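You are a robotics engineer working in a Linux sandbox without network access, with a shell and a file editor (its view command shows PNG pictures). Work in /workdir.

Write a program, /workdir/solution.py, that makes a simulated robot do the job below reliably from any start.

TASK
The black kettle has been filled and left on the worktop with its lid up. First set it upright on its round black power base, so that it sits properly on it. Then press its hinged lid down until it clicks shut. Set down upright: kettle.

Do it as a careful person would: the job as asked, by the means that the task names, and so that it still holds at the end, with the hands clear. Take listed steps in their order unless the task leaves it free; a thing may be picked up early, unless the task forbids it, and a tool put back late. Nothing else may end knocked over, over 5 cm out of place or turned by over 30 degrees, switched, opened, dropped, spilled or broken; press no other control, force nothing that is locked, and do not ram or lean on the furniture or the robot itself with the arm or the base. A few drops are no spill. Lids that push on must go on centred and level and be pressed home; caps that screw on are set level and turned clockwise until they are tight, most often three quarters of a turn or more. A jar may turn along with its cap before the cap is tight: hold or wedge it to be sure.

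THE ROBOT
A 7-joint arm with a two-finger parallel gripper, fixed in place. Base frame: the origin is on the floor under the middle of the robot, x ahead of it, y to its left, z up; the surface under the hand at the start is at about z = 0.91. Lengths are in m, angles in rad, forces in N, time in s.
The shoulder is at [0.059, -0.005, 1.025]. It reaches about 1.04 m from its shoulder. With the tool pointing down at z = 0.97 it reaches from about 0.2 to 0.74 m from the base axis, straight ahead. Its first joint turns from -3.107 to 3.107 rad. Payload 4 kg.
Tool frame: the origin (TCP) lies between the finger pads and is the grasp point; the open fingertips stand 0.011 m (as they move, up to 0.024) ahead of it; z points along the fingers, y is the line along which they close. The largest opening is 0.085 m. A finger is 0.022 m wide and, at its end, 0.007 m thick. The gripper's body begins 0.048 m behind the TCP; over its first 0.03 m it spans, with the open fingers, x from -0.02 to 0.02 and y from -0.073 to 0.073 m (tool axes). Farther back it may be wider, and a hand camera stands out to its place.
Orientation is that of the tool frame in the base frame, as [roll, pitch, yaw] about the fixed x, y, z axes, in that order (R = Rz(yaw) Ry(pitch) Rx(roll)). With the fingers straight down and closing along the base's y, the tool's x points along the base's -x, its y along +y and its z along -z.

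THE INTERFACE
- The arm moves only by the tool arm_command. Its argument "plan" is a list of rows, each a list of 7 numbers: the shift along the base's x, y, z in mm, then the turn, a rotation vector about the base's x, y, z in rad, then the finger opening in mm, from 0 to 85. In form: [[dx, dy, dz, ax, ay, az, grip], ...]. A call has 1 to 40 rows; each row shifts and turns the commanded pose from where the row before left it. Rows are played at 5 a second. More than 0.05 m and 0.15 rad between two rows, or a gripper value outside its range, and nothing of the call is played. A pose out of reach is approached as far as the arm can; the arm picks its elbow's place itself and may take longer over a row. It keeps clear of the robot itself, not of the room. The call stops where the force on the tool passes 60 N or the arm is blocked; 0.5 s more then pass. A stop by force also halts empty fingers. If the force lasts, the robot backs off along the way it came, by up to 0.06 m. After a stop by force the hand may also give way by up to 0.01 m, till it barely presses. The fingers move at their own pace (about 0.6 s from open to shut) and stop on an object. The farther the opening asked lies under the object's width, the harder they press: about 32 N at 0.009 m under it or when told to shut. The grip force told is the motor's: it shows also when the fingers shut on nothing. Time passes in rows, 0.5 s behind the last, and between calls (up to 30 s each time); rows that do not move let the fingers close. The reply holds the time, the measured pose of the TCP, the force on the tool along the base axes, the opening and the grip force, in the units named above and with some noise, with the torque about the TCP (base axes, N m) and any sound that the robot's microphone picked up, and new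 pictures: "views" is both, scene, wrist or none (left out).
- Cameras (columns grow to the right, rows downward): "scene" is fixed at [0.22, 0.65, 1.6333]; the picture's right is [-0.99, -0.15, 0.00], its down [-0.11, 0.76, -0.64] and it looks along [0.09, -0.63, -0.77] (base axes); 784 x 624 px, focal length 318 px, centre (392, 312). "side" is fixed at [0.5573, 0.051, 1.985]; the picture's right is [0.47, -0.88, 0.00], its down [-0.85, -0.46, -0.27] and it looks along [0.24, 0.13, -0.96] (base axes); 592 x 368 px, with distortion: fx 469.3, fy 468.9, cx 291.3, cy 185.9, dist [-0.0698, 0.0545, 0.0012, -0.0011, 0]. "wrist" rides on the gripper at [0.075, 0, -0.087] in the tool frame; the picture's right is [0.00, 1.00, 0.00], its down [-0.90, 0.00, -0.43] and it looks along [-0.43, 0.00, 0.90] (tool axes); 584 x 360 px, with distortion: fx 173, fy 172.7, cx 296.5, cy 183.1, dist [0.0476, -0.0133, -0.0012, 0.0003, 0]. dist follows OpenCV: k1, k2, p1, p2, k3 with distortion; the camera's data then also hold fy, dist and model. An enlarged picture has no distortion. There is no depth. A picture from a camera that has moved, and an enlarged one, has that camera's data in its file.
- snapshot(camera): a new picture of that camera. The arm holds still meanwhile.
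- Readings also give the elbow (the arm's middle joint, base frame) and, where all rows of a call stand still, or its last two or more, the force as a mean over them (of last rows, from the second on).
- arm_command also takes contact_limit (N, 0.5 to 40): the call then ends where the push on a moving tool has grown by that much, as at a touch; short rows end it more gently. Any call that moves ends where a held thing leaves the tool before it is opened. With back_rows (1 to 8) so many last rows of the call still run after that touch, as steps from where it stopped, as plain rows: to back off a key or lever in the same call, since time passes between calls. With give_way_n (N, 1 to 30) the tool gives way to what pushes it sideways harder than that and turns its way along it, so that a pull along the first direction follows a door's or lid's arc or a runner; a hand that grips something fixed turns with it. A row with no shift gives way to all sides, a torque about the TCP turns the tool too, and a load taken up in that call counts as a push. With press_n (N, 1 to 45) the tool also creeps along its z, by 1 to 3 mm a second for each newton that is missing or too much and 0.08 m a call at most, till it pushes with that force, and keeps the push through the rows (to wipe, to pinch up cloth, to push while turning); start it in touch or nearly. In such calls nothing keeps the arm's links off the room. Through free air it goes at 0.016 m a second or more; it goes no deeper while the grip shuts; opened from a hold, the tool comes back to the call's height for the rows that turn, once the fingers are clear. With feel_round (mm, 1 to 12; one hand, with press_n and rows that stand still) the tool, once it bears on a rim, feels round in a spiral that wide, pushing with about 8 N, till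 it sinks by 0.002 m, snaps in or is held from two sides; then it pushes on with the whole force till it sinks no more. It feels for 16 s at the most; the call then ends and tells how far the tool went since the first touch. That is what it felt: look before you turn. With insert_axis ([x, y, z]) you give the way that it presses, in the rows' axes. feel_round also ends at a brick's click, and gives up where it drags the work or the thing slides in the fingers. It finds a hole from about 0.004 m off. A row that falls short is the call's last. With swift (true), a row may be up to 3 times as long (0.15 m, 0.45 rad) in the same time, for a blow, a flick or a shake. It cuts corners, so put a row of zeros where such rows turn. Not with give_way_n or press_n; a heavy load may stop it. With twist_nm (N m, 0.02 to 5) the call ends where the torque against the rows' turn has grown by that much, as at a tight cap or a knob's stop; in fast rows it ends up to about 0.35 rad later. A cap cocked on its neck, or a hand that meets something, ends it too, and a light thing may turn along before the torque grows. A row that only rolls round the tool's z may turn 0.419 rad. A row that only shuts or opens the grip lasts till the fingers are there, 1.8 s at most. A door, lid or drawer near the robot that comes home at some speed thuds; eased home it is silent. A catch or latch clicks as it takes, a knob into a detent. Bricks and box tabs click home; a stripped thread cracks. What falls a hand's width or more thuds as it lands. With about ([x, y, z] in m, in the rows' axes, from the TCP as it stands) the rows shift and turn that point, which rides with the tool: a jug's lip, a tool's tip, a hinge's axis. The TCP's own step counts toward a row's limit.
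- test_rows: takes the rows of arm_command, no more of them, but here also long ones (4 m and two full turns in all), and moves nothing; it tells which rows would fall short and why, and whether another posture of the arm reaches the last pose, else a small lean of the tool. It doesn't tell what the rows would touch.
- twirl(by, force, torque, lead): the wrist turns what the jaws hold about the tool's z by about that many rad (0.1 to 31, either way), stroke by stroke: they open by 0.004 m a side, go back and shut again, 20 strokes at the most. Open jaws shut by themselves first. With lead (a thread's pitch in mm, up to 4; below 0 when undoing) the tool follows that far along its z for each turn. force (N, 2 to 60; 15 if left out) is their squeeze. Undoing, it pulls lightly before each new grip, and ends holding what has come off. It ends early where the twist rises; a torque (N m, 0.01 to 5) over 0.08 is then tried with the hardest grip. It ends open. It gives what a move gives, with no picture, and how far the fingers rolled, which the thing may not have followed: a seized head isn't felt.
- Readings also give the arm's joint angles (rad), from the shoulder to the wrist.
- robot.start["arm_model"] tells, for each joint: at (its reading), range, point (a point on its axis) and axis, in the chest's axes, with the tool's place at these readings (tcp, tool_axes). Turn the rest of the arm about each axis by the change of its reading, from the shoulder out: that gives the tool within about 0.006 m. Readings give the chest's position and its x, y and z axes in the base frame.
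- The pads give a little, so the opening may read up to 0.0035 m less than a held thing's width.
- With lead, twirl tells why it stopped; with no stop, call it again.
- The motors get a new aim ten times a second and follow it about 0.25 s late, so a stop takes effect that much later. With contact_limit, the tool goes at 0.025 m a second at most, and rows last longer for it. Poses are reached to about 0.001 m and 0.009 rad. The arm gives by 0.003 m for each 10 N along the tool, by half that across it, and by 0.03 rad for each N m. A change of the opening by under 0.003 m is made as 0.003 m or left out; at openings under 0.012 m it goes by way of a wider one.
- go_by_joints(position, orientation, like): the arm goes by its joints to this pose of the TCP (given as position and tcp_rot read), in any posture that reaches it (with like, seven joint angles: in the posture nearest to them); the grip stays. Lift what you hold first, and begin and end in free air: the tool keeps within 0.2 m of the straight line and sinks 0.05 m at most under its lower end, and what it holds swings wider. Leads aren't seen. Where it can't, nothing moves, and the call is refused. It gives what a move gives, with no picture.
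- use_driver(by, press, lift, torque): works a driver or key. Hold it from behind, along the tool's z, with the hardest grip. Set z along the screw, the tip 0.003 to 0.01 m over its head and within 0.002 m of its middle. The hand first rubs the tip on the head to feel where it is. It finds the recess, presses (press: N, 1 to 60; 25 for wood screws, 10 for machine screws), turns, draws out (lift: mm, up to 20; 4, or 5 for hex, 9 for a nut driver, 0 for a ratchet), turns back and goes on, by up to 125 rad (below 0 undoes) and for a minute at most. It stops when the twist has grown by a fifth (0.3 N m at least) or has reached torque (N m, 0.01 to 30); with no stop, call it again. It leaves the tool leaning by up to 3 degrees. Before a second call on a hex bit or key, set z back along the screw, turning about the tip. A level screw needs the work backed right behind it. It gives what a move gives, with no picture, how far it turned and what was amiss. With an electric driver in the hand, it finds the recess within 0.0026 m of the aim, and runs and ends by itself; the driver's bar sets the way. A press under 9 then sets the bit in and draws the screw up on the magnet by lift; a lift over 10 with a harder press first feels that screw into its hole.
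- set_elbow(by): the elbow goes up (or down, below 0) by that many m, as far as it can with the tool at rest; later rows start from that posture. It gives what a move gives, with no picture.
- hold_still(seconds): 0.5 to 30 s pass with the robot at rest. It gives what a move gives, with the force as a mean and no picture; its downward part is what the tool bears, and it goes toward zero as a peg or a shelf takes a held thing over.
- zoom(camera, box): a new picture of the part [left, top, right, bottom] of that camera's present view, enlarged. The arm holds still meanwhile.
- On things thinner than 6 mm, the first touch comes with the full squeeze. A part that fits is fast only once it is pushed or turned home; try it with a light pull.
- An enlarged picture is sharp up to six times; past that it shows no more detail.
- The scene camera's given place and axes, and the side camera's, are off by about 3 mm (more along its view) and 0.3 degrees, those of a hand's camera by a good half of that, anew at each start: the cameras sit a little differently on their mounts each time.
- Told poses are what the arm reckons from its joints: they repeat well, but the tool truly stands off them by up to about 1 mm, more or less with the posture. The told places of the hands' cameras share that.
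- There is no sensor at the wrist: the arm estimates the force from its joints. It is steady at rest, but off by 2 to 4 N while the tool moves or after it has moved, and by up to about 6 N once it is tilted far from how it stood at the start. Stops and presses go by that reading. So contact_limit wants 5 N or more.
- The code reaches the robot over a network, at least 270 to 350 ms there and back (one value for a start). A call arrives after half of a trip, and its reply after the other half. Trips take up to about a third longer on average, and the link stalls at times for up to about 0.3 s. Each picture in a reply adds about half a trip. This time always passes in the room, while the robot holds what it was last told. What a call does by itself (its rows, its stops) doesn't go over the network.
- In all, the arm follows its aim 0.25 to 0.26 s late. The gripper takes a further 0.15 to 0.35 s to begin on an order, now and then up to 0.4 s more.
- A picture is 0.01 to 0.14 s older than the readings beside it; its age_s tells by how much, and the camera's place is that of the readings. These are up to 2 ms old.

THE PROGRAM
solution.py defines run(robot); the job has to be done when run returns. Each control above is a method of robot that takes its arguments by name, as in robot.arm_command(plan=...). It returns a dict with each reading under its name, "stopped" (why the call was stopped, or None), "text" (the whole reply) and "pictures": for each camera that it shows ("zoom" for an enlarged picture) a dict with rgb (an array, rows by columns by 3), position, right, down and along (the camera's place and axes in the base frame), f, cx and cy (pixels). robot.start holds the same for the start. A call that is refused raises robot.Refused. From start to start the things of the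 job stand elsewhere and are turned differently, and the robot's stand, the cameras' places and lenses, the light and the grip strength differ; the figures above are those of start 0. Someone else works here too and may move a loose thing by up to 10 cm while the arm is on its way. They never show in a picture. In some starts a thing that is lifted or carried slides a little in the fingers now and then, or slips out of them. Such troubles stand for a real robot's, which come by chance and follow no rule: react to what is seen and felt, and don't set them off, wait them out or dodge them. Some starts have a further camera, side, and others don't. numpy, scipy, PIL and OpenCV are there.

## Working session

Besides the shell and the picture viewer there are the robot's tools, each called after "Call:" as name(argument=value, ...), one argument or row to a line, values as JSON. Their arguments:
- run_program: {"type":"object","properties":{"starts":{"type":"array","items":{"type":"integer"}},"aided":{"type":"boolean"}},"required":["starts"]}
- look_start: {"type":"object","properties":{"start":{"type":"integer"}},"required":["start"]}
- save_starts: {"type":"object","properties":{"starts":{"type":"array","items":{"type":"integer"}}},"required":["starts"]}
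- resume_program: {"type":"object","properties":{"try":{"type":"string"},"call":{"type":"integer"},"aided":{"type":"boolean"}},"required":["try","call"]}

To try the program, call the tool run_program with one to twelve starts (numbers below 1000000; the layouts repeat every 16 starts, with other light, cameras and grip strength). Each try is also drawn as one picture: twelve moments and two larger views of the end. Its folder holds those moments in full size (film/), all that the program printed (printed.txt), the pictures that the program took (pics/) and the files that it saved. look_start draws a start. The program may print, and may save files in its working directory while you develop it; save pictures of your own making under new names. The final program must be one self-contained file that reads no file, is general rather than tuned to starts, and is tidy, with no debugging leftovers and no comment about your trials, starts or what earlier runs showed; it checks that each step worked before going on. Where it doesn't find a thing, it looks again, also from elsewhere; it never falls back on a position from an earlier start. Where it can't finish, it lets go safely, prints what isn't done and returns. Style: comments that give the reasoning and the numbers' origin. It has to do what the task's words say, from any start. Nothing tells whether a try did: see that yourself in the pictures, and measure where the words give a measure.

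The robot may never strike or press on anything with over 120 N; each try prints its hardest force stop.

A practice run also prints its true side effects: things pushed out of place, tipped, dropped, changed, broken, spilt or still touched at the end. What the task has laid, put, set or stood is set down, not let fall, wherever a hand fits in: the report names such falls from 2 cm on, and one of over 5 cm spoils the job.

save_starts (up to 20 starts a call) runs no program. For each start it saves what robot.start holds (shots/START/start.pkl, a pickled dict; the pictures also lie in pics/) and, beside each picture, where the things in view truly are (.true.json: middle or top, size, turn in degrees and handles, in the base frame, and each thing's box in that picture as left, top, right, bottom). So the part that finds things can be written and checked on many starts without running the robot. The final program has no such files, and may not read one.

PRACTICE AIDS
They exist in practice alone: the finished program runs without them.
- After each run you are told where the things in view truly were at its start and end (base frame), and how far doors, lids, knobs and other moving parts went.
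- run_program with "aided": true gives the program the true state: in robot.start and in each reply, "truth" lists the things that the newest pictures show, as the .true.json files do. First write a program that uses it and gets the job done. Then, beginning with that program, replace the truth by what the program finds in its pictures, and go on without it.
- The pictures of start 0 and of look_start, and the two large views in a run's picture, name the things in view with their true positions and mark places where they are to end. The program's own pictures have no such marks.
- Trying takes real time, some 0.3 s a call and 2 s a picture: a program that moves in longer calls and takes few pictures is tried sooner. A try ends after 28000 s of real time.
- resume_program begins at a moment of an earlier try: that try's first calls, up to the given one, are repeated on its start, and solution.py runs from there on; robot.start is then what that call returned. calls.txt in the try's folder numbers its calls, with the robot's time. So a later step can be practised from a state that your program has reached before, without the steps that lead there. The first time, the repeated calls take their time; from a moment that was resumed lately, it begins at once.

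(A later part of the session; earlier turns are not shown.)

```bash
cd /workdir; cat src/a_geom.py src/b_shapes.py; cat dev/x_resume.py; cat dev/build.sh dev/final.sh
```

```text
"""Sets the filled kettle on its power base, then presses its lid shut.

The program goes round one loop: look, do the step that is still open, look again. So every step is checked, and a
kettle that has slipped or a thing that someone has moved needs no more than another round.

Seeing: the outlines of the kettle and its base are fitted to the wrist and scene pictures together.
Carrying: the handle is wedged slantwise between the pads. The kettle travels under 4 cm above the worktop, so that
it cannot fall far, and in short hops, with a look at it and at the base after each.
Shutting: the shut fingers tip the lid over, then press its knob, harder and harder, until the click is heard.

Lengths are in m, angles in rad and places in the robot's base frame, unless a comment says otherwise.
"""
from collections import namedtuple
from contextlib import suppress
from itertools import product

import cv2
import numpy as np
from scipy import ndimage
from scipy.linalg import block_diag
from scipy.optimize import least_squares
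from scipy.spatial.transform import Rotation

# ----------------------------------------------------------------------------------------------------------------------
# Geometry
# ----------------------------------------------------------------------------------------------------------------------

UP = np.array([0.0, 0.0, 1.0])
TOP = 0.91  # height of the worktop, from the task
deg = np.radians


def unit(v):
    return v / np.linalg.norm(v, axis=-1, keepdims=True)


def level(angle):
    """The level unit vector at this angle from x."""
    return np.stack([np.cos(angle), np.sin(angle), np.zeros_like(angle)], -1)


def bearing(v):
    """The angle of a vector from x, seen from above."""
    return np.arctan2(v[..., 1], v[..., 0])


def apart(a, b):
    """The distance of two points, seen from above; apart(a, 0) is that from the robot's axis."""
    return np.linalg.norm((a - b)[..., :2], axis=-1)


def wrap(angle):
    return (angle + np.pi) % (2 * np.pi) - np.pi


def turn(vector):
    """The matrix of a rotation vector."""
    return Rotation.from_rotvec(vector).as_matrix()


def turn_between(start, end):
    """The rotation vector that takes one set of axes to another."""
    return Rotation.from_matrix(end @ start.T).as_rotvec()


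def ring(radius, height, n=40):
    return radius * level(np.arange(n) * 2 * np.pi / n) + height * UP


def box(xs, ys, zs):
    return np.array([[x, y, z] for x in xs for y in ys for z in zs], float)


def plane(middle, half, step=0.01):
    """A square, level grid of points."""
    span = np.arange(-half, half + step / 2, step)
    return middle + np.stack(np.meshgrid(span, span, [0.0], indexing='ij'), -1)[:, :, 0]


BALL = np.vstack([ring(np.cos(e), np.sin(e), 8) for e in (-1.2, -0.6, 0, 0.6, 1.2)])  # points on a unit sphere


# ----------------------------------------------------------------------------------------------------------------------
# Shapes: lists of convex parts, each given by its corners. The sizes of the kettle and its base are triangulated from
# pictures of them. The kettle's frame has its origin in the middle of the foot and its x towards the handle.
# ----------------------------------------------------------------------------------------------------------------------

FOOT = 0.078  # radius of the kettle's foot
HANDLE = np.array([(60, 178), (80, 181), (98, 180), (114, 172), (121, 158), (125, 113),
                   (126, 71), (119, 53), (104, 43), (74, 38)]) / 1000  # the handle's middle line, as x and z
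BAR = 0.011  # radius of the handle's round bar
HINGE = np.array([0.0615, 0, 0.199])
LID_UP = deg(82)
RIM, SEAT = 0.023, 0.017  # the base is a shallow dish: heights of its rim and of its floor
IN_SEAT = 0.011  # the foot has 6 mm of play in the seat, and the rim's slope guides it in from 5 mm farther off
OVERLAP = 0.17  # with their middles nearer than this, the foot reaches over the base (radius 0.09)


def kettle_parts(lid):
    """The kettle with its lid open by this angle; the figures are in mm."""
    body = np.vstack([ring(r, z) for r, z in ((76, 0), (78, 4), (78, 16), (60.5, 191), (57, 196))])
    spout = np.vstack([box([x], (-y, y), [z]) for x, y, z in ((-75, 4, 199), (-52, 25, 198), (-64, 5, 165))])
    switch = box((97, 125), (-11.5, 11.5), (20, 25)) @ turn(deg(-60) * UP).T
    plate = np.vstack([ring(58, 198.5), ring(58, 201), [(-13, 0, 213)]])
    plate[:, 0] = np.maximum(plate[:, 0], -42)  # the lid is cut off straight at the spout
    knob = np.vstack([ring(11, 217, 16), ring(11, 225, 16)]) + (-13, 0, 0)
    hoops = [ring(BAR, 0, 16) @ turn([0, np.arctan2(dx, dz), 0]).T + (x, 0, z)
             for (x, z), (dx, dz) in zip(HANDLE, np.gradient(HANDLE, axis=0))]
    return ([p / 1000 for p in (body, spout, switch)]
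            + [(p / 1000 - HINGE) @ turn([0, lid, 0]).T + HINGE for p in (plate, knob)]
            + [np.vstack(pair) for pair in zip(hoops, hoops[1:])])


def base_parts():
    return [np.vstack([ring(r, z, 48) for r, z in ((0.09, 0), (0.09, 0.012), (0.0885, RIM))])]


def base_edges():
    """The base as two flat discs, so that the near side of its rim counts as an edge too."""
    return [ring(0.09, 0, 48), ring(0.0885, RIM, 48)]


def hand_parts(gap):
    """The hand in the tool frame; the figures are in mm, from the robot's description and its outline in pictures."""
    g = 1000 * gap
    tip = 24.5 - 13.5 * (g / 85) ** 2.6  # the fingertips advance from 11 to 24 mm as they shut
    parts = []
    for side in (-1, 1):
        pad = np.vstack([box((-11, 11), (g / 2, g / 2 + 7), [tip]),
                         box((-11, 11), (g / 2, g / 2 + 13), (tip - 7, tip - 38))])
        link = np.vstack([box((-w, w), [y], [z]) for w, y, z in (
            (19, g / 2, tip - 40), (13, g / 2 + 13, tip - 36), (13, g / 2 + 29, tip - 48),
            (13, 62 + g / 12, -60 - 0.3 * g), (13, 40, -95), (19, 6, -80))])
        parts += [pad * [1, side, 1], link * [1, side, 1]]
    palm = np.vstack([box((-20, 20), (-20, 20), [-48]), box((-30, 30), (-42, 42), (-80, -105))])
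    camera = np.vstack([box((64, 97), (-13, 13), (-112, -82)), box([30], (-8, 8), (-126, -114))])
    housings = box((-54, -30), (-22, 22), (-122, -82)), box((30, 76), (-46, 46), (-170, -135))
    wrist = np.vstack([ring(42, -100, 12), ring(42, -260, 12)])
    return [p / 1000 for p in (*parts, palm, camera, *housings, wrist)]


class Thing:
    """A shape at a place, and how well the last fit bore that place out."""

    def __init__(self, parts, foot, axes):
        self.parts, self.foot, self.axes = parts, np.array(foot, float), axes
        self.pivot = np.zeros(3)  # the point, in its own frame, that a fit turns it about
        self.seen = 0  # how many points of its outline were in view
        self.support = 0.0  # the share of them that lay on an edge in the pictures
        self.top_support = 0.0  # the same for the points that only a raised lid has

    def copy(self):
        return Thing(self.parts, self.foot, self.axes)

    def placed(self):
        return [p @ self.axes.T + self.foot for p in self.parts]

    def pose(self, local):
        """A tool pose (TCP, axes) in the thing's frame, brought into the base frame."""
        return self.foot + self.axes @ local[0], self.axes @ local[1]

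    @property
    def yaw(self):
        return bearing(self.axes[:, 0])

    @property
    def tilt(self):
        return np.arccos(min(1.0, self.axes[2, 2]))

import base64 as _b64, zlib as _zl
_STATES = _pk.loads(_zl.decompress(_b64.b64decode("eJzUXQmcTlX/ty+TV72lLFmmkiVZCoXMvbL0kC20qGgaM8+YGcwzZiFUryXLZGw1KGXJ8ookNMk256GIQokkQpbSwhsJ5S/1P99zn/PMnfOcc5fnmUo+n2tmzj333HPP9/z23zlnZKnpnUsWL4Z/fXPrPZNbL6dUfNygjFz8VnpoenJGJvu1pHeYNzfnhtSsQWnDGsXG+9K9jQZlDcxMjktPjxuWm1MhNt0b70vNyEzPis/MfTE3pzSrmZtTNjXBqPJibudiY3PbFe+XOz63Z269zsU7lxybmxSVUzohc1iaF4+USGyRmz3BuFsyp3jr3G7dut3/B/3H/utcLDO3X3a7KuPXfBJdYfjX+qFK37+tZ63Qd94Q++GiZ8/qufR2Tqm4p7wZuUnlkyrgZUkVg6/qXHJcbtIN2e06jtu9tmvaR9/oIzYe71eu9jF/5gMNNo5/45D+SUbTV6Y3+tx/15idu1767Hv/G7cf2llixmH/t5Vu/3XDwq/1al1vWDSt8ha97Y/lNyw98q2fva54Yq6njXceG7ycMvHe1Mx0r+TtJcayd1/D6o1Mb9MU//YktmFtlEzv3y/0ma5Jxbt2LNG52Hj2ZDHUzMopnUFf4QUcSWUk32i8pUr9PlPeO19vh75zB/59rd/1hvbI4yt/YwOUdKPV2LyV650Q3/eYf1yLz7cMavaDv1jg33uV6/QqveCYf/kXsUO61zygb63f6oXt/znhH9rwplrnBh7TB317aclPu/f7fWfGfvjgphNsbJJu9rTJyEEPdibdYjMkTz3VxviZwYYk6bbQ4Ugr0fWakoHhSGqM0cjKKX6vMUkH+RK8A9mvJeIyc+kk9vh/z3xh2HXfVfL4D74UW+ZC7n0e/7nUqmsrLvnWo1+sdtMPzV980uP/cmSzQVs+b+nRL9Wdpo3qcLVnY6lHZu5o+cfn3pzS6XGp/b1oCq1tLOdrP63+hKmeNoFfvKy0+MwPLu3O+NzTJvCLV11Xf+2rtS1e6VnM06aUdvqJbRUyLepuLPZw1X93vDzP0ybwi6Iu7WWaLzk1k/dSX76mx8mxNdd4OGoe/0Zfcvv+LWoYXVh244EeVT8u69H7PuPv+J/tLwTrGbfzat3UcOgdUz36ajpcGaO+8OjbOt5wpsyktcbtDXNO+Vc+/ohH33rN9vpPzLnRo39RA+3sMG7vRtOxaR595eglL1515CuPvn9BaqOVm5sat/cdObx7wsf09pir2G8e/cDI2Z16jF4auP31rctP3HGR3m7TbeHrmx7y6J9MnbH+pa3H6UdSik7O4N8Y/LTgL/oZ80f8qFe6tvSGEh7/Z988eW/23V0Kf6P/vavR7DaP/8BNM3rmt77L4z91sG/8BO904+mjH9aodHzDHo/+LVopvoDWG7Itr2Xva4ynf2hVf+uw/75D6x1dkT2vbk86vlrbx36MjzaePlY21re71s8e/Ye0VpeenUaH/7a7jp2s3q6h8XSbfl13/7TkN4/ebsltTR66M66g596cMhkDkxO87CuzjX/enJKZ8Wm5wujwwVtngODNKZ/p8w2MZTwvMEL+Mxz8poH38Dcb3WgqvN3jD/TH+AjeS14abM/rzcop1T89OS23c92csvEDk+MHeBNys3NKxyd5qYRQc6MAACP5z+f+1Z2ymTMGuy6XkeTLGpjgTbdooOzHVXscuHGZTjlOR/8zffVCDZTOSkvD02XpGMbHDYxLp3Ik6brCkiSpcqgcaVfuzlK+rB3/O6DnjqO1ckol+sC5xyVltyt3vGHDnYdrfcbvJMWlJgTubP/q+8f3f7yH3+mXNXCApOMvBfhp2zYVixVb16lCiQbjx/nfP1+PsuVF/sDfOi8/u7trv2t6LxHLdUV9XVE/2P5vlBF37ZcWUr7/4196HV/0Cn/O/+nNX158NmVZSH1eLtTXFe3rivZ1Rfu62D7+2pD5YrCfVUs9XLHhqtm8XBfLW+ZtG0LmPh/s56yX2T9erivK/UxCdV3lnzgQv80P1leU+58e17d4+lsr/ZVZR98J1leU+0dUWu45Onyhv+eammNP9lgTrC+W8+/9P/bjqcBzecHvFcsFHHXF/BHLdUV9XVE/2L5i/uiK+RNSn5cr5o9YX1e0ryva18X2hfmjK+aPrpg/umL+iOV8/uiK+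SOW8/mjK+aPWM7nj66YP7pi/uiK+RMsN37mBn8a918Xy3WhXFfU18X6Rrfm+G9sfKh2mVGLgvNWLD86HDfWieW6or4u1NcV7euK9nVF+7rYvjG/Vugch2Hf17mj3LINIeXbX+uw+ufLeWK5rqiv8/rz8eOzNSHti+WK+rqifrB9/l3G+0f6H6REsTl6Y0j5h/Spao3zxXJdUV/n9Q06eyNAlzP85ZZVfyzhHn9IOe+PUK4r6ov9D2lfLFfU1xX1Q8aHVvqq+6TFAT6xJaS8I5sQm8RyXVFf5/UNuns7pH2xXFFfV9QPts/nK1dkDb601l932A2znpk7X6/G7k/XeXn1wN/8Pi8/veL3ZxLWeFrz9nh5FaO+X6wf+Nsvts/pzWjvkda8vF6gPm+Pl0cH/r41cJ+Xv13qP090/ihuA29P0f9geeB5PVpoXxyfhWkxUfsW7AoZH14ujg8vF8eHl4vjI7TvF9sXx4eXi+PDy8Xx4eXi+Cj6HywXx4eXJ8+5/ufBSbnB8Rn06jWJ627Y57/z7KEGIw7m6E0CP3n59c+sTv5m9F2t+XO8PFAv+BwvD9QLPHdfa17eLFCfP8fLPznU8erbjz2wgT8ntK83E+r77miw7pOYxcH+z6183dHXt+/1l5/X7oc6vnl6ucBPXv7VIxefKb2gU2v+HC8P1As+x8sD9QLPPdqal0cF6vPnePm3xUfUbN8qfgN/jpeXDbQbJdQ3nDHLgv0PmBD+3r3+qDPq+wX6I4GfvPz4z693/+nq7q35c7w8UC/4HC8P1As8F9ualz8aqM+f4+U/rCaXznXuv4E/J7SvPyrUF8f/l8UbPy+/+9OQ8efl4vjzcnH8ebk4/rxcHH9eLo4/LxfHn5eL87/+Le/3+HXcrpD5z8vF+c/LxfnPy8X5z8vF+c/LxfkvtB+c/7ycWbnlmRs2Fh5YtZ3806AOJyvVeVu/4ZeXK183T9d/2dvJ/9LI1UYLUUYLtt7RRtq7tyY0bOBfmbNnweU/Tusx++58v9eFOP2ajnn3dzx6yl9m/ZOP5X7SSc+qs3lsixe+9Ptvv2bu3fRnq8xWu9d3ivM/cezt+A5HTxnGeRRzV8ZmDPAOtXCKPr2p7h3V8wf7lyz+cfUv5x4wHr3KeNSbnu5Lz/XoTxpuiZyy6d64hOTU/szZVzYj00et/4TcbjmlMr1PZebmNGzW6M67ozOTB3kz7olOzoxOisuIjkuNTrw9Ov4p+ktCdPywaF8ivZMR7RuaSi14VM31tOmVwTyyOeXSfBnJmcm+VMPxcmLw4eQ322726Mvr1b7qqZIej37mdLPPX4v7xptTNjM+LTbdZ3gb25Q41LjaXDLU4z/ZbvqoMrUPefRfO617orn+jDendKIvPd5rtPcze0tTj39P4JeNDQPOlZzyiZmxmb70wVmBqr8srzT8qGe5R/8eLr0epzz6Z/i70ghvTlQiHQBvemz/uDQ6Mv8d36BEhU7rcqLgm4k1XuZp06wqpOOsnAop8BDST+8/0HARefz/O97rl4/3V/bo3/FOn91/Axrx6L/NJfB3efz+exIeq76snEd/92N2j37PNUBgKf0e78B+vqFGJ5l/ecdOj/9jeAz3HfTo59vdvmj4UwO9ORWZWyi68Hhy3xP3BdHx9Oa+1f1fz9GPMuqbPVlBD1WBP7OpyVUV4gEU/Jn8ZaGeQjracemDYg2vcVLXnPpskOhMGTjQNzQ6LjozKz01Oq6fLyszOjPJGw0XW92M6OF05hho3/BIVEzagn2ejWU3pDx78ctb6KBkxg3w0vlUjE7BOxo1beZ8CibtzmnYtFFTF5MWTzRr1LSJuydaNmrp8okmjVq67FXzRne6+/KoQV5UKCCQs2zSV/L4v+pT7/x7U/p4Nt7+On7W92KUmt/hdlybtXT7xN13uUWiSQu3T7hhUUm7Eee434jADUzmjsjB+y/+59oTF4IuSt/ABAvJ0HvXw6u8FTbqu1q33LlvQbx/8owTex6csMEICFkIg81nT+dtm3FU/33FM2tavvWDv/aQH2NufW2J/u7hbl9P7rzPX+qFtKVJG3f73x7yn3tX33/KP/S+Xm9tufo7vdWiNdkjTh/SK5/OzRq3/hCTQONyc8oPSs5IyUro7+VfUeyaM8Ort4wLfEVUv7gMb2zawLh4Kyk3pd7+c2viT+l/3Fdj2k1ldvhnvZN3w7s1/2dIjfKsif6+VObKvS6nRL87zAHFpyUBxXbFixmvL52W7qMU3rlqToWMoV5vWmySN7l/UiZlsa8sYiwzp6wvNRYvyE0pW7xYMSosaFcpK87I7Vws56p4X3q6Nx68jv1dNi3dm5Hhxe8Uv84WH9Rt48TrhqZ8p/c82K7fuJlL/NtiK2x86f4fbcFJWay1+vyRI/4b844tv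DT6pP+7Tk+WS1g4QJ/20ekuxcac1Dd/cOmzY/T++w/+/olvei//11MnvNo6O1F/vvvzl+e9309vvrL61LNUwgfAKd7Woo9PLc+tow88pZfberbV40/s8C+ffdsdq/mgF3+Ezc5SdPgGSdoY1nnYOMMl38zaJZ/ddvPXxYo9sLVh/tnl1+UfG1c8PyXv2w3+hu9uoIZM4LoFV2v6e2uqvdKft8Ts3NElZsp7Wewn/jbKF7Q26t3CnqNleC6f1snHT+PvgvZS8vq3pu9pTd8Z883RejFVvnwgxt/w7hjajxjaB8v26LvzqS5N212Qf6rHGlq2I7/Kl7vy7/t0b37OiwfzG138Ov/C3h/zL2T9kj+pWzHiHVOapHmuImtqlia0nfzlnqPsGTyLNtAW2lT1FX1Bn9A3Olbsu2n/Y3bdPCbm/V1TY5qdm0vL34z5ZdeGmLi8D2M2HdgdM2DcoZhyo7+PWfDqhZinHyqhHX6/vPb+rmu00a2qaM3O1dJ2na2rXbi9iXaqRwttRKVGGn2PNuvlqlr9PldrtJ8a7UMM7Sd9144Y2k8YljG0n7bjDvyAJTDF99B+5tN+MnzN2NJy/n1FgjHFkM0ftG9qO6RNYA3MgT3mgFOMu2Suzafjm//g/e/l0zHOp2NcCOvRly/S7ywZNsZ8PjrBmdaLuaf5JoZNbt5+zNdCOC/N/jfD8pXvbtKyBt2mDYtuWmQYY2yNMQ7FmeMrYMufldKc0/lEaZNdfB6p6APtymiY9xtzBHOFvjs/vs6wfDquDB9cGTUW0Xuv5ze5tBzzKJ+OcRBrSk/5lJ7y6Tjn03Em+Dmq+bH8zrt3srmBZ9EW2kTbqvnoBOcZv74SQ9uLuXD7CkbTh/I/KoQznWca5ScafV7L6VZdy6hxK8P3ubhG2tF6tbVjZ6pqS9derVG+o6E+7WcM7WcM7SdrF++g/WTjr6IHFc6h9HVL4LkF7DJ/G/hpzot9HM0njosTfo0L75DRsHm+0HdTDEYx2uMXMCJVpufTMWaYmbEGvdJxxvxiOMfXucjoG7wdtI+5gWfRJto2z0c3ONPnY7r3y6bz9MVCvJvjDL5N+UkM8GvetqJW9Y7KWtmO0drkkfW1PZ7GDO8Z56sxfr7krTIa7WcM7SfFcxdrh/YzhvaTvQfjb5ZrTnAWv8OMK/DD+IvfZDefRNlgxa95P43fQ/tqnisX9qYyvmq+QIPAiI4xxefFINaUnhiOdJwL4Qy6huwGb8d8QH08i7bxDq6fuMEZ406fl8po8FvIZyo3Yqh+oHXvV17rPvtabcavNzJsaRvauZV1tJ4Lq7Py2DnltC96XmbzgvYzhvYzhvaT8QnMI7wH78S7neIs6z+wNV8izniPOJ+sZIMVxkL/pM+DvjD+sgs8FjQIjMxY03GmeL0ZgvPDq08zeQ1+DnrHfEB96CaQXW5xxjzHOMhkNPg25DP0MNAl1QNjIG85LZfvUovhS9vQVv5SUyNVrmf8nI6VRvtJx/gg0+Mg58GvwSfQPt7jBmfZmHM+reLX/HusdCURJxmvFmlXxWswR8DvZRfu8TnAsQZe4OEqnMGvIa/Bz0HvqIf64eAs43PAAXgAF+ADnICXmZa5ns1xhh6Gv33zKjK9C/MB8wLzA/ME8wXzBvPHDc6mMTfxzkI0FaJ3iTzKiWwADcvp+JaQ/oj0z+06zBHZhXu8Lsea2wxWOEMfg7xGOe6Hg7M4/818DnwV/BV81kzLKntqSeqtjH+DX2MOYC5gToDPg9+D74P/u8U5VM+6Rbwn4auFv8f+HYbtoxirENrlmKlt9sKX+JxoG6pwhlzGT/wdLs4y3s31UuhHIi3b2VPQw8DDwcuhn0FPg1zGc9DfwsRZvDZEFaLxBbbfI8NZZS+LtriIk5l2bWz2DWJfVbahDGfQL+gY9BwhzoV4N7cvRVoW9Wwrewo/8TfKcR/1UD8cnAvkrXq87L7HrHM48WGYfWoyfivSrspmV81LJzhD/kIOQx5DLoeLszD3WpvtfTMti3q2nT0FegZdg75B56D3cHAGFlxntuJ7Vt8j6hxRDm1lyExRh7KhXZMsKawL2unjoT69F5keDX0aejX0a/jC3OLM56GVf9bK52llT0EuQz5DTkNeh4MzpzlgEsBFqr9YfY9M5+DzxsrnBb0XF+wds/2jsK2kug2fm3Z2tYgz9G3YVbCHYRebaRl2s1Oc+Ry18s9a+TxV9hT0aeAKOoaeDX07HJy5XQv/BZejKjvE5nuUWFv5rrkNC78F/Beib8lK/pv5BS7Oj5z4AMw+Mhktw2Z2gjP6b91nuV5qZU/BDoY9DPkL+xh2MuzlcHBG+9ABICPgp4I/MuCTlPoTZN+j0IEkvNQ6nuDERyyOl9nXYOZHTuw2s5/MTMvwdcHnBR37i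56XLXHG3DD7w6KkMSq1L0y0p+C/gh8Lchl+Lfi3wK/h7wK+3P/lFGfwB8wftA+/J+gacYxALEPqF5T590RbRo21NcZOYz0yexxjxfmRE7tNRsvwUcNXDQzhuwa/hi+bxy1EnKGnOYxfbJDhbNbBMP7wPwMX+KPBr+Gfhp8aOMJvDf0afmynOEO+g/+DP2D+oH3gjXhVIGYl9e+L/j3Otx1iHUJH5piRm5it2a/Gff+cH8lsBqdxK2CG2BNiUIhFAVvEmkWcuZ/ELn4h6omiDgb5CP4J+sL4I56EuBLiS8AL+jXiTog/IQ6FeFSJ25rb4gw+AP0N8h38H/wB8wftIy4ZiE1K43QyOeQUayt5iHFygrE5tmz294MX4RJ1yXDjz8AQMWXElhFjpuMXxNlp/EJh74V8B2QjeCdoC2MP+kOcGPFi6F2IH8NuovVZ3BE5BFY4w36G/QX9HPwA8h38H/wB8wftB2LQ+fzi8XaZHAI+TrG202vDwdjsT7Cz/93m< truncated 97824 characters >rt2A5C5WL3eU2ulTuBOcyr2ML1/31U5Gr5Nuu9C0YFl5pi+/cq4ak693++qRdlmNmX2z7a72zB4ypKEpd8EfBT0Z9uvus8aSResnMrvm4dPTyPZKs8mhWhTGrQrI8MSlJO7FVUSV99al3iDFbXkeuUg5SbY+ReVtOa+Ls8l1yuV0uxyXsntpVHcqR3NHqUoGg00BfBn0ul3W+qZtd33cdEjDw0yPgny9aP1lFE5VKYxqMrsX5K52e5qTdpXbMz0ZfgrYr2+7kE3urTaYHL9/BFn9xFjmb+w/OY/5oWDvgv40M9b0T5xotYqo8t466Q0Kn6TIN8O4JfJbFZ1zA2M7f7NbX5V4v5TsbvRo7ii1G3PoLnAEDzc90XEdk6+X+g6BNjG5644ulzF7CK3P9OQTHRuRLhObM/t107inyFJfIrlxRE9C+zH9jTVGkD5Nx9J2E8mhAXm07TTSad0syNHk3XMLmT+5QYNVRJX31k5v4DCywW0pj7TKzjI/vIK+S3ECa6aysXmJK7DeE2eFs1e7Nt//Kh/b/xLGqry3Kr3Byr9luG3VY1W2SRWMFXayJjL7gmhjU+ljbmFsha9XvdmKz/8fYWy9Q9ua91amN4h560XcVuVZt+qsdvcOFcoqRXUumZ0Qj5Nv0wuMSwK+TvEQ/ysYQ6aw5r2V+WFUd0aLMrnqvgQOX3f3ABbVkWSxJ6DVJY3HJQ3f/08yF+RLyB9u72+OE+xRqrtpZL4C+3uHiq6NnV+b29VKih9DR47Wfu0mXuR/rTtBf4jm/mZVPCen0SpfgaxPlX2f47MYn8JhXlJydXH9UHbw/f9gA/Ea3yTqunb2DZUN2UobVPZ9qx3LalMT7WoloR+XkD9ZCd//tS0zyjhF8WlieWzlahGf3d07WNRGzddS9G9EY+fiPLi4cSFO8P1f+iSiiymPXHOZv8EOzl7uHpftqUDkXThKHLazV1t5cHHiu9zA93/lW4z23ICMdnK8svMVWOFsZy+K9E9E8AYp3XC6W02M/ZHJWNHGabqB7/8iRiBaPJb5kr3G0gLOMnuRzO5plfGsuC3j/1YcdorlU8lY0cRbu4XvPx3rUwx+HDFHLzHxMjjL9DNR/1b5u0U53s09vW5kaK/nJtzC95+M2YtGrlbNVdRpvMBZZWex/m13zyu//z1O4iMNKGJ/orVRlhR8/6nYWy/nBlTxakV9irb3hjvKYVYfGPeD4acK1/G7lzt+3d6J6WSjLCn4/hMx9G79K2K8mhvfeDRwxje5D4z7wfBTZVP1ele3VQYrCRtlScD37z4L4+bcgJt7QFVrEC2cxTtduV+blzno1xH9y3SpkrRRFhe+f+eZNsQm2tl5rH4n1TrIfONWWlYS/NkqQznHzrmziZS0jbK48P27zqbivL3KXmuNV3OKKXeSSbzCWeS9ogzlJPM62UX+ThtlceD7d5wxp2OW+l2s8WpOMeV2uoXTffEquqq67108R6Gydatwmfso/m4bZXHgGyjhXBGIcUE+BVm8Gvgz5DC7mHL7e5yLxm94yRkg8gIR1+2+6cbX+E/ZKKOFL+xZn4waxORo2DvgJ/7w6QlkaPAlpg8/9OF05ke8+OxcZtcCH4a+BPt00sj15MPLdDI9/x3SZeI70M2k8Wrgz5DD7GLKZbY+Vcwsl0Hd5v4QaYOI6052CbuYgb8DvnY2ymjh+8ITQ5n/8MC7Y5hdetGYyaTamJdZvAfsltCHd9Z8g2T3XsT8iP3jVzE+TC5uJOlr3yZPD32bydW4Uxx3xwPOwGfQbfBnyGF2MeWibmV3PkRcJzc5fCT20yK4bicDOMH474KvnY0yWvjeOGUM2dV0PLnyL1OOhl367fUzmH8Jchb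iPaAP/3voCuZ/aJe1ngw4t47pTTcmryMnOq7Dt9nd8cBn0G3wZ8hhsrNAslggJxlXtV5xNvkH0I/C1xWGl2ovuYkL+Tvh62SjjAa+8A8jXgv2rOsqz6C0dzazS+88s4BcqLiEUHgwPzHoNH4iLgDxH4jzQTwX7ozH3fG4Qx53yeNOedwtr4opt+pWoj3Mi21XBmMrntrpvHY5oez6tNrE/k74Otkoo4Fv98qvMj0JcR5B31zmP4S9g46FvBJcwfyI8BcjLgB0G3E+TI+ictivO5vogY736XQcOt1v7N55TrtlMeUyP2u0OXGc4jhUtiu7HGkyOu1GVitp+DrZKFXwhR0Ldg7owdCTIEdDzgIfBp0GHgPOt5+bQ94cY8IZfkToTYgLwN+I80E8F+g44jMbrW6p0+/rdJ/plJ7onHaLPJrrVlZ7WHFy4jjFY1llK9EGLYOx6gyUlU7/0/B1slHClwRfA2zR8DfAHv1/1Z0LmFTFlcdJgigTxCwhxphVJ1lXSYyPqGhMcNuYYMeAGtFklaA4QCO0MIPMDATc+OGDGHTE16CCgggo4vstGFNNIrq+8IUv4saNuFmjqIwPoonJbupXt6u7urqq7r3dI458XzMzfd/1P4//OXVOXfKV5LPIdxAPEy/Bp+Fb+GPsNfrcd3gZZ3g1ek39B3EU9VzU7WHPqcOV1xVSvoS0I0L6C4Httn00OJv5sHrXxDHH07eWiIlzgzXP6Ku/D8VjHxe+do6Smg7m/JkTRpeZU2LOQWNNXpq8JXkt8h7ExcRN8Gp4l2m3Nc7kMan/gIdRz4WeE1cxT0G9tZQrIe2HkH5CyHsR8p6E6aPBGf8MD+uuNXHscY3Li5jzhx7OrY4NycnHiS9zwdhparOo3cFegzdzw8wdmlgz/0B+mvwl+S3yH8THxE8u/0xdAHEUdT78Td0e9ZnU4ZIHI86SdkNI/yAkDxCS7ymctY8+beBeyj9f+sGXxVELB4i43PZHgbOrDsBff99z8KXHQdXAtx2kamix19TgUaNFDQ81HtQAMEessWYeERvOPAR5avKY5LnIg/h4GPOK+Gnquajboz6TPCd2nbp69pPnFFKOhOR5CmdpUwQ+Grt92rP7irmzvia2/kFjSZc/ylpktz+txjrUT5c2V9Ld+FKroz/wLWrhqZWmRotaS3BHv6nlQb9NrOFi+Grmm5iPIF9NPjPEt6nzoZ6LeUbqM/me+h/q6uFr9MlI2yDksymcO+88XshrCXldIe9BSJ5c0mViKl9u+yPGuQprE+/QvPGWqOEAX3le54eeFvIf4E/NNDW11FyCNzVbxMsaa2IqbDicjHlF5p2Yl4iLq8CTuj38NTyceUfq6umfwI/TDyWPF/I8Qp5P4SzthpByJeR1lS7DtYmpiJ1due2PEmdXPW9It03uvSVqOOhNIs/h+7Cd3hZ6H6iNJx9Cba2qvRxYiTWxMz4b7o2vZn4xLn6mngveTZxFHS711tTVsx1eTj8UdUHyOInVNCF5nZB+X0i/oHQZDgbXJqYidtb8q7t6OJPw7QDWQ3y2Oa4myc6f14IvtdD8pAeNXkPfh+16f3ogkAtqqKmxRb811uTAsOHE0MRYcPAkeRLq9uBj1OFSb43fpn+CPhnqvuh7g7fJ74WMy4Tk7ULyOiH9vuJgcG1iKmJn+Bc824ybtwTOLqzjavU9frrq3LXUcNDLQB6a3iR60Jh3oMfB92E7+7E/x3E8eDNPYWJNrpNcGLkSxc0S5jupz6QOFxypq6d/gj4Z4i/8OP2N9LH2Xne25MqzhPxe4JvhYHBtYipiZ/gXPNuMm7ckzrpeSOcpPbpdwtnFt30+OE0NB/OE4EZvEj1o9Bqynd5h34ft7Mf+HMfxnIf5KI01cxbYcHKecLQ08xbE0dRb8zd1ufTJsJ2+N+rt4ef0Kz/1/XMktmcKub+QcZmQ3wvJ64T0+0L6BcWzzbj548AZTMC6wVib1xdrVfre7qnhQB+ZD6Y3iR405g+pA6B3mB5x34ft7Mf+HMfxnMfEmrkpfDe57bT1A+BKXT14wsPphyLOhpfTxwpvoy9d+msZD80WAw86Q8ZEM4SMy4TcX8jtimebcfPHjTPY6L7jUKylj7frgWup4WCekPlg5v3ZRq8hPaX0DtMjTl2A78N29mN/jlM9bPI8GmtkBxvOHFXaOiDyYuRCiafpk6Efir43+hvZjziMuJv1ByTfFguP/aVY+ZWzhbTrQsbdQsZlJZ6t4+aehHNMrUHFcXFrxYdqOMAZvNFDtiED6Dq9wxzDWgCs+eD7sJ392J/jON7EGtlBhmqp50NfwZucKLlRcqTwcfpY6VemL531B+DpMk6WMe95otc3zpFx71niWz89XfFs4ikdN39ScHatL5HknQ+uGg6NL3abbcg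Auo5Np0ectQCw8azt4fuwnf3Yn+M4XmONzHC9WutyyYuhp6pvVcbV5EjJlRJ/EW+zP+tMsJ7ImS0Xi0eOnytkvCwkDxfwbOIpHTf3RJxN3DTO5hp8tu4meXeLWcNh48s+7ItNBzc4Gms+cC7WcPF92M5++v1PJtbITD1zV+TFyI+RJyM3So6UXCn7kTslh0o8Rk51xznzxPVzLhKrrjxfYjNHyLhL4tOzcbYx1D66wfPui6TvYGKcffhyDMdyDs7FOVnDhbV6fB+2m9dO+q6vJHPQ5MXQV/Jk6Dl4kislr0LulBwqxxF/zxGXiz2e7RQD/v9C8fTB54tdLunZONu22IWrXvfH1N0k4xuHL+fhfJyX8+u14Hwf8z7SyFlcLQk485P8GHkycCVHSq6UnClyQdxNLpWc6g79r5SYXC5entkpcen5ONs6HXo3kY6N9JjadtKOa5Lgmy++88i2Ha6PKXdp/EVcTRj6DN78jZ6SLyNHyn7kTMmdkkPVudZdp10l/u+eK8T4/p8YnCt02sWzQjkOOI8vrkmKr4sDuD7mut5JeV8+UNup+8+x2+g1uPM9+TLyZug9OVM717r75iUSj08Gzp61Ipy5Dl+uEl32xTVp8LW5vOuTNn5Luo4Efhb7jd6CP9vB1ZdrvWnOteKTgLNnnsGZs/TNOaDPobgmLb6OeZIquUuah0nz7j78LX4aO4yeq9xoINc6ct/rRU/H2dX77F8Hxj13qDmPL67RXKwGfF3yliqfmvbdffzELuOv0du4XKt8JtGTcXb1PtvrwCSpAdCcxxfXaF1Ki69Zt+CRu+B9+fLmoXf38ZO/k+ZaL225TfRUnF29z/ZaEUlqeez3FPniq1rwtWsUAnVIiea/Qu/u03ltjW/SXOu7ve8SPRFnV++za23lNDkTX1xj2sxa8DXrgxsc63onnccOzYFpnm3jmyTX+uKNK0VPw9nV+2zqtLlWRJqciSuusW2mXhe71r54H3+Iq0cJzWWbPBu+DN5pcq2XHXqf6Ek4u3qfTZ12vQchSc7EF9fYNjPuHZI+fPPFd/cmXDulghuGalJMnq1rDsAb3JPmWnd7vSB6Cs6u3mdTp+m9sd+DkDRnkjSeXht4T0UIX70eUWjtlLje7BDPtmsOwB38k+Ral035tTj+zF9/7Di7ep9tnWb9sDpyJoniaV9vdBy+en0319opaXqzfTzbzs2BO/gjB3G5Vsm7xC7jVopbFqwUMzev/FhwdvU+2zpNjxXrxNWSMwnENUN0P1xD8R2J/hh4aSy+3FPcmptJ4jzbN2t+bOfmwB85QB5Cudb99rtDvDH0DtFw+h0i/+Id4ukT7lQYbymcXb3Ptk7TY8U6cbXkTFxr57t6HjXXDtlocw0oF77cU7292S7frPmxnZvjJ3KAPPi4Is932sCbxerdb5ZjfbO46jc3i3XZW8TD794iBjxwq9jjV7d9pDi7ep9dOk0vnb3WdJKciWuNVV9fa4Px7reQjbbXf7LX062nN9vnmzU/tnNz4M3fyEOIK96/+TqxsO8K0ThUfq5bobCc/Mr14pV7bxBfX3mjWPS7m8QvvnJLt+Os+6rM3mf6bmydppeuZXH/1DkT17qLPoy1DsX1vGsbba7jZq+XXGtvdigHq/mxKzcH7nwPvwr07YuzNy4VLw9aJjbPXSZ16Rrx3jr5ue1a8ezdy4WUFYXtcctvEO9kugdn6j2p67V7n22dppeOnsm0ORM7lg6txW3PRYfWmTBttL22vV4PO01vdtIcrObHrtwc+g3+az1rrPAMI1YuEu1rF4lH+10lmEves+9iceoDi8XY668WP75nicL/84ddIz7/4LVidj7Cux6cqfekrpf6bbP32aXT9EyuaK5euyKUM0F/7Fg67l2n5vj61plw2Wj7/ehJ30uR1Deb7zgK5ebi9HjB/Pliyi3zxYau+WLlCQvEpZsXKMxGLLtSPLdqobjt/UVi86jF0n5eLebOXyrH/Brxq/HL5fivSI0z9Z7U9VK/TZ2+7n2mv8rWadUz+ey+qXMmdiyd8F2npfENrfnkstHIF9fX70YP9WanXTfFXN/flZvT/DvOH4PJjIs6VU3XvUPnid9smCfuuuFS8aerLhPUet3UZ4EYPv0Kcfh2C5W+X3TrYqXfp/5hmZj79eWJcabek7pe6rep06cfg74b+qtsnaZnkt7YtDkT7KQZS9eyXomRJ6nC2HwXmGmjkTPuI9Sbnf4+qt/T4ePfcbxa3rOgxvr6VReIA/a6UGFz9+KLJNe5WKx44BIh9UC0zLtU1XyBt7xX8Xz/RdJXLhZ3LVmi/HccztR7UtdL/TZ1+vRj0HdDf5VLp+mNpQc6Tc6E+MrEutb1SnSOxPbFce8CQ95cvdl13Ieh0ydX/O16v18oPj714HN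VbfX4ReeKg754nri9cJ6gd4Ja3PYn5ircC/dcJFblL1F6fnj2MvHK5PkKy3/aNdLrD3+6VDy5qxtn6j05F9egTp9+DPpu6K+ij87WaXpj6YFOmzMhvtJY17NeiZ4P9sVLce/KNv1Ineum2LalKtZba7ynM5TnWrnzbLHxwNmq5wmbuuKWX4jdLzhHjF70S0EvFD0UN7zUIeOXuWLv8y5U+o1d/9I3L1N+vOPIKxVfw19jv02c0X32pX6bOn3ORd8N16KPztZpemPpgU6bMyG+0ljXs16Ja+0RV7zke+c99wHO3XEfLh8S0uNQvppx3n/HWeK2CbPE9htniYcWn6F855lLzhJD3zhb2djbGyK8b3/+PNH04fli5tALxT53Xqz0+pgPLhPffWSB4mfwcbAGc7BHBpAFcKYfA5+AjeBcLp2mB5pe9zQ5Ex1f1bteib2GsuudI6F3gWGnxQ5f8N5H0vdk+2pbQv5Yv6czUOMvdvtLu+K8jLP8Xozre5p4YcTPlZ7JfcW4IWcJ9B1c5PHKng8+dK5449ULpb28RPlr+PmvV0VcHMzBHhlAFpAJZAMZUbIiZQbZQYaQJWSKHmh63dPmTIiv6l2vxLcWuuvdQXa8hG/AT5CngSdwH+gzep3mfSy2LXHlSLDRofoR3/zxLrNPUf5w2YRJYv1Zk9X4jt7qVLFxfKsa7yGjZig9Q8/Bgp50epbBCp1EN9FRemrg4WAN5mCPDCALyASyoXRXygoyg+wgQ8gSMoVsIWPIGjKXJGei46t61iuJe6eB6x1gdryEbQZX7Mmlm3dU9hr/nPa9SiYnKM+luP2wGR/btYd2HcjN2SaVkzhj8BjFb/GHY/qcrPguuP/k7haF95/bpys9Q9/wpfhUfCs+Fl+Lz8Umg7Vtl5EJZAMZQVaQGWQHGeLcyBSYImNcE5lD9vj4ciY6vqpnvRJXPky/m0Rji95hX9FfM2dpxkvYZmw0foPro9Podo3vRxticr8Q1wrVHpr1XAc3/LviscQt2MW/vzpS7LTtCWKna0aLfjeOUXz3D+9NVH4Sf4mugRF+VPUsS92EM8Od4dA+fqVtMbICrsgOeCJLyBSyhYwha2CK7OmPlkE7vqpnvRJXbYl+1xB/a2yxr/hR7LN+t1u++K5GHS/hI7DRt72/s/LJfOd6p1JDgvccWjzai3Fc7aFZR4L9G97/CDHs6SPEcV88SshjlF087Kkfi6M/PE7I45W9BAN4L/wXHgwfxtYS8+JbiYGJhUNxkuZUyAyygwwhS8gUsoWMgSEyh+zpjy2DxFf1rFfiqi0BTzDgJ3+b2IIR/hf7jP5yLs7JufEN+Ah8xYhl6XxxzHuBq+JkzadDPZquOpJRFxwqhj9zqOKt2D90o3Hvw8XTWw9XdhG8GWPGlfgVbLClxLXkrMhdYYOJu8hphfIdZmyE7CBDyBLXQLaQMWQNmQM//fHJYC3rlfhqS7ClvFOUn/zN9xpbdFHxK+l/sc/oL+fk3FwDH6HWnKzRF9t6bMZKNp+O67V21ZG8cfS3lE8b3naQePS/vq104tzhGXHsDw8V+TVDVb4Ju4h9RJewl9hUbCy5ZzgSuWhy0uAcl7fUOQ7wQYaQJWQK2ULGwAuZQ/b0JySD9dSL6doScMBnot/85G++N7GFP8Ov8L/YYvSXc3MNrvXyoF3Fhi7J+VZtp/ap3Rf7+6Xi1kzw8W3iD3zZuuzeYsAD+yie2rdtsMKdMYPXMLbwHMYUGwn/wUfCh+BKcCeNc5L5B52rRIaQJWQK2ULGkDWujezpTxIZTFsvpmtL0GtwBA/eEcxP/uZ7tmts4VDwZ/gV/hf7jP6CrcRGffjua6O2U/vW8s5hU4dd81COOaVgHYmOm7k37hNbw5hI+RLHLd9D7PPhXgpv4hPiFOIVdAjbiQ4Sz2BziW9MnJPMI5pzDuCHTHEtZAxZQ+aQPf1JKoNpc5/wIvwmdhW9Axd+8jffs93EFl8Lf4Zf4Xuxzegu59afejG2+FZwfttXR2Lmv7DX3Bf3yf1y33BD+APztuQXGGPyDYwpHBaOgw/ERsKBTJzR3aT1ADq2RZaQKWQLPJA1UzfSymDS3CfxDXoNP8J/ot9gw0/+5nu2s5/GVtcrwJ113hLbDK58+L1eWx2Hs6efzpvHJj7W96byrPK+uX+eg+ch3mNsyTEQgxKjKFspx5CxNHFGZ7HNaXNUyBLjj2z5dCOtDCbJffqw8o1FnGyY8lFP/sM9xxnEOVaP42QX2WdM0QV0At1AR0yc0VVsMr7Xt65XLeNt6kctMliLXNnylNTG23a+ljxmWn128S6XP47zQSa/wFbi40yc0VFsMT4XbhVany+t3bT1I60M4qPT+gftF9JyNRdfS/Je6VpxDsVPNq8OcUlfnKBxRmfQFXw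tnAruHLfOZhr+49KPpDJo+ug4nmdjXkvM5Yu7uuPdG9V5kbLv9eVBzPg4FBO64n2NMzqDbcQWMo5wZmKjJPmnNLpRqwy6eGJS211L7sSXP+GY7nj3RqhOwJfP1Hmu0L3ZeTszr4NtxAcyXugLukLsm3Td66S6UYsM+nx0Gk6QNgfqy4PqHHf3rE3m51eueQm9bmfcven8uys/yzihD9hFbCG5iDTr1yfRjbQyGPLRaTiBbw7aN5fhms+w56q6e01Jm1+Z/RPmWp5J7s03z4IeYO/gMvg6ck5p30MRpxtpZDDOR6flBL5aEtecpGte0jXnXP8adJV2Gvts67G9lmfcvcXNl6oYVXIX9ITcYi3vkwnpRhoZDPlo22ck4QQhP+rqtTHrC0K1I2lxDs0j2/4YrO21PEP3lqTuAb4CL8U2k0Ou9b1QPt1IKoNx80Iun5GEE4T4sN0zl7QGLGkNkivfaXNqm1eDtb2Wp+/ektYvYYuJO4hFmCswdTjt+91cupFEBpPO77p8RhwnSFpnZ9b7Janl9OEcl9PWGIfWbLTX8nTdW5o6ROIN4kp016fDad7T6OonDckgY5O0TsPnM+I4QZI6u7Q12bbPSjpvofNacXOQZo7Evre09cTEk/g5cglxOpw052P3hftkEJzT1FuFfEYcJ0iQZ07dW1HL3FSD411Xdi2Bnes0762WvgByu2DK3F9SHU5ag+rSDxPnNHWTSWrb4zhBTJ1dMUfh75ECR64JrjqHlx7jipxXxfcaa5cc1CKD6ANzBeTwyfHCW+FecLCkOpxEN1wyqHFOwmFN35zEZ4Q4QbJ53+QY1zj/WBoT15qNHjmo6f4YL+aE4DHk8rHRcC+4jVl/mkSHY3TDaWuScFg7fnbVSrp8RogTBHQrtZ6knX902TZH70yVHNTqS1x6DPeKqz8N6bCr/8PUERPnOA7rip/TzPf5OEEIY19Pusvf6dx7vfcTWr9Ij1UtnNDlj207XX/96VJn3UNcX6EvftY416s3elzdPa3+nnTNW12593rsim/9IlMOaontXLw6ZKdrqT/VeXdffYttd/Q9u+Jnk2vX4//09UL9Kz47CH6h3Hst/CC0fpHtX9LkaHzxcVI7nbT+1KwndtW3uGyjL342uXZ9PLasp76eVpcdTDo3lZbn+9YvcslBmlyrL89Vi532cVRz7sz9/oZqjhNa/858hnr6j8xrmb2scTF8mrmpNDn8kAyYcpBmzsSXr+5OO23qMDk5F8Z2rOKLn322qNY+Qn0Nl/76cE47N5VmLi4kA6Y8JZWv0LxTd9tpnXP3rSHt881xuTqty7X0A9v4mviHcjW1zE0lnVMPyYDpF9LM0frmj+Fcafu5kthpjy++z8LZGT/bXNvW5TQ5VdM+u/m0X9ZqnZtKUhsTkgGT36WttbDrQMhhdlc/VwKu5eBm1fGzzbVd8UGauRFzTXlPfssra/XMTcXVuIVkwKyRqqVmyqznIvfRnf1c2k771p91zcHY/jlJnJ9mjjNJ/5lP1uqZm9K1qL5a1ZAMmLWOtdY+6rpMbHVDN/VzaTvd4Fn3sTxWlXrv49px+bq4WoUk98t9uv1JFGfVOzela8vtmvO4emWzZrmeGmZ6CrsLY9NOuzDW+umaL/eNb0NM3j1Uc5TmfrVfse83lPNMOy9g947E9R2YvQedbZ1j5g3Zvpf619FnbMvU5tzUzgl9J/Qb1mt254T+53SO6Bw07FPDPjO7M7/DZ3v1mvO9HV44aPHZO+7/dGb6fetmHXnY64Un9/rB3qt2fjPDqdrzB36qV6/g4b1GLdj3/ZEbM7c/NuyJYzsfLczb/+E1f1sRHR48cMYdO/3tvU/fU/hgaZ8fPffSpkKv4j8O/OU5nfmh8so/7xzU0eeUXFvbpFwnv/dubpqc6yx9JR8w19w2Ndd5QuegbOZPa6645pVjPsgW2ma+nL154GnZTNfKozfO3nllrqN368SZxb0e2+abu732s2ezmfvff3z99ufskc08LP//dL8f5jo+M6Npemf2kNGHRKPXu23ipLbOYZ/qaBjf0tI2uq1lyuiZ0TneGnr1I6vPGpDNvHPE02+v+PDVXMfWE5qax03Ktcrtao9XGw6esvT5hmzm9j37/6T3DpfIe/nLi1998o8n5ZraOz4b3X7jmKZW9Vj5vfrJy1V82/EZebnoVG+M4SJ/yxYeO/zeEwdnfp7NvCkvOem87+fy+8rj1D4PvvazZ/7+7t3GL5edf9R/f2fcyFx+f7lP9pAfliTCGDDHmdXRh+X0s/eqfvY3d2ZQd5G/qOc5NNfe0VC880kTx5Ufx/wyv4++0T8VL5n5BWN++L3ZzLvfm3dGn11/n8t/S+0T7RXdbTZz5Y2gNUPuddGEqbc2PpBr6thqcss0Oc4dW7W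1T22WP3s3/Wxiqzqs8BpgH/1GtrDhglGDNv/2gqwWqVzHVlMmTmtpK579oOM+N+aIddnMxc1qlCSMQNR2n5SA5hYk4NjW/fjX0bd1Qnvb6JYpuWZ1pD6d3GFWdN72jm0ntIxpnNIyPTe18ZTcjPLjW9+XR+D5/3iTZ8kWbm1EXo+VA6mQ2qliBBx7nfTdOQcO+89cU3445+/TKgdWjkP+yOKJSzdX+qXQVXz6/AhkYFbx+/wx9hGZkyJU9ONMntjc3up4nPL35cd5Vgn4l7KFe4Y9uHzTwtvdj+PYa4s8Tj+FwiT7aSq/Lj/MuueV2mYLIjIc7odx7LVFHmbrKU3NlTpW+qb8CP8j5Th/+l+zhWce499aaXhOV5bHsBYPoHB7f9n45broqKK1WH3SH6K7GSz/GtYrf4A+sOuflT7KXzCwM1+uGBbHlaWNlCqGyfscI97SnGucyX8VYFRvKj/NU7thz97LFtbIU//lxX9xA+LYa4sAou68bXqL76EqNpUf6vGi2BQeUj9HuB/KsdcWeagB6s4nTM05sMqfy3+lB3kUC37i4GzhUemOpBl3P4hjry3yINu0NrWPzUkNMZlD+ctKV/iivsln4BDvPyF9/NvKy1ZwhyfxjkOXSO7QpiQtm7k30gjNHVaPXK3uI+Q/oyGS2hE53WrusB5Xt+bKbGF90Z9lupR7yqNI27S25aY3Vj2V/rLyqapV8q31iuxUPNXj0x66U7rEbGYNT3f1o9lMJHojSk9VtAeJniriOxVPNSiiRAOUu80WnliovEE2s2mT+i2nNm8o2pbCeqhV8+XlzbkyY5J8NjJ/S03GpL7NX6PFcqNyMXtmC4+UzFVpqCNCXL6pTXCY786RN1V0uJl3IgHI+TYXKaXa/NreO14lpj2cLfw2EhY5DozgI78pbsa67rg4W4huqH/pfDlJSKLBK52w/IzSL51c/Yzq2/Izbho3kofLFp5ElR68TjIkRVn2y+WX632WaHqzTPPha4tylF9RYeavx8yPzN+gD3wnsu7ynLMV2cMqnDw1J3lp43gpAJLSjJ/UNKV8j66N5VvdUCTLhd9rGfkgIjW5/E1lK/HS4AxDnC08p4RxjNxLOY8fhSnf/2orqX/RlqCS8v0RMn7wqdnCyxE+8uzqKkdqypdZP59/C/yU7+jI6MixGFiEpLVlrPytsXX6xLaxE8qj4d5cHo+uE9WjStaNCfnqUwZ0xnh0RZTU4ObvImsP3Smt5kNcpjgY+UeK5w0MRf6x0rVLjB9L3OdfjWs/ruKEfYqG9QnbsOotcET9gKUH13bI2lJpjF5Xon+gERJtioKkagv4uhbAO7Sd3aSihRPDwlAKTX6njz87kvxKYXg9CtoMBdkUWX8tDPqh/cLwjdJgfG7c1BlS5qc3IfltTc2nmONRvbFySP4YhVslg1uKj6qHZIN+pAd14PRqRKWNIdGO1KUgmWoFSfiwmSfRnSnLCPSi5xk3sWmSkvdNKtAzvsy/XQpzhPIq2ULR5pQfLf+uI8xZqoNxvVdT/s+mlH+gz5tQ4V8ohk2FFVFwb1z+r/0MZpH/sErQp67W2H6hraWpFejGTG2Z3jyx+WTryT3by4NQDNSzmbs00X6rGGmag+DfK/0g5LfaVl9bCfnkbOZObf1L11YjcMjx3hFoOaRqBMY2NY/NTWoc097W1lJBPTx7VMr5psh0ZTOFolSU7qVKzjcVWUJmtRa/0mCE5DwkF5Gcz4qVcyMK1g81KTctN7XCwlVuqXzMLu2Ll2qz1RWlYaof8y2YwVUim7lPZzjerrJwjscs3WzplxIzTvyYRZtKQFl8GPMBS99ZjxY9SDZzoU7gdA1UclXBJNdoUdPBS+ah9ExSG/G3I4+M2RnbMn68jEfGtkekY/9tMTvGl/kDtNR3FXOAmVKw8U7k6WRIove5W1vQm4pZicyt2jZ8e1vk/yeR/Oe/I/8a9m/5IfrA4h1Jp6nTZDasXdrHrdWnLnltSd0nt5/cKEe0IpVZ/rJywN/WIrRWOct2+Y3KaY2qGPD771bkKpv5rXJgmWzmufHqXy0D/p46/9dy7e3tub3+AR6vn/I=")))
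def _obj(cls, d):
    o = cls.__new__(cls); vars(o).update(d); return o
def _restore(robot):
    s = min(_STATES, key=lambda s: np.linalg.norm(np.array(s['A']['reading']['joint angles']) - robot.start['joint angles']) + np.linalg.norm(np.array(s['A']['reading']['position']) - robot.start['position']))
    arm = _obj(Arm, s['A']); arm.robot = robot; arm.cameras = {k: _obj(View, v) for k, v in s['cams'].items()}
    arm.reading = {**arm.reading, **robot.start}
    job = _obj(Job, s['J']); job.arm = arm; job.kettle = Thing(kettle_parts(LID_UP), *s['K']); job.base = Thing(base_parts(), s['B'], np.eye(3))
    job.worktop = _obj(Worktop, s['W']); job.cord = Cord(*s['C']); job.kettle_views = []; _T.update(s['T'])
    return job
def _finish(job):
    arm = job.arm
    job.withdraw = lambda: arm.move(backed((arm.tcp + 0.015 * UP, arm.axes), 0.04), speed=0.06, rest=4)
    job.put_down(); arm.view('scene'); job.log('base')
def run(robot):
    try:
        job = _restore(robot); ok = experiment(job); _p('RESULT', ok); _finish(job)
    finally:
        _pk.dump(_SAVED, open('data.pkl', 'wb')); open('log.txt', 'w').write('\n'.join(_LOG) + '\n')
cd /workdir; cat src/[a-f]_*.py dev/hook.py $1 > solution.py; python3 -c "import solution"
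cd /workdir; cat src/[a-f]_*.py | grep -v '^ *self\.log(' > solution.py; python3 -c "import solution"; awk 'length>120{print "long: "FNR}' solution.py; python3 -m pyflakes solution.py 2>&1 | head; wc -l solution.py
```

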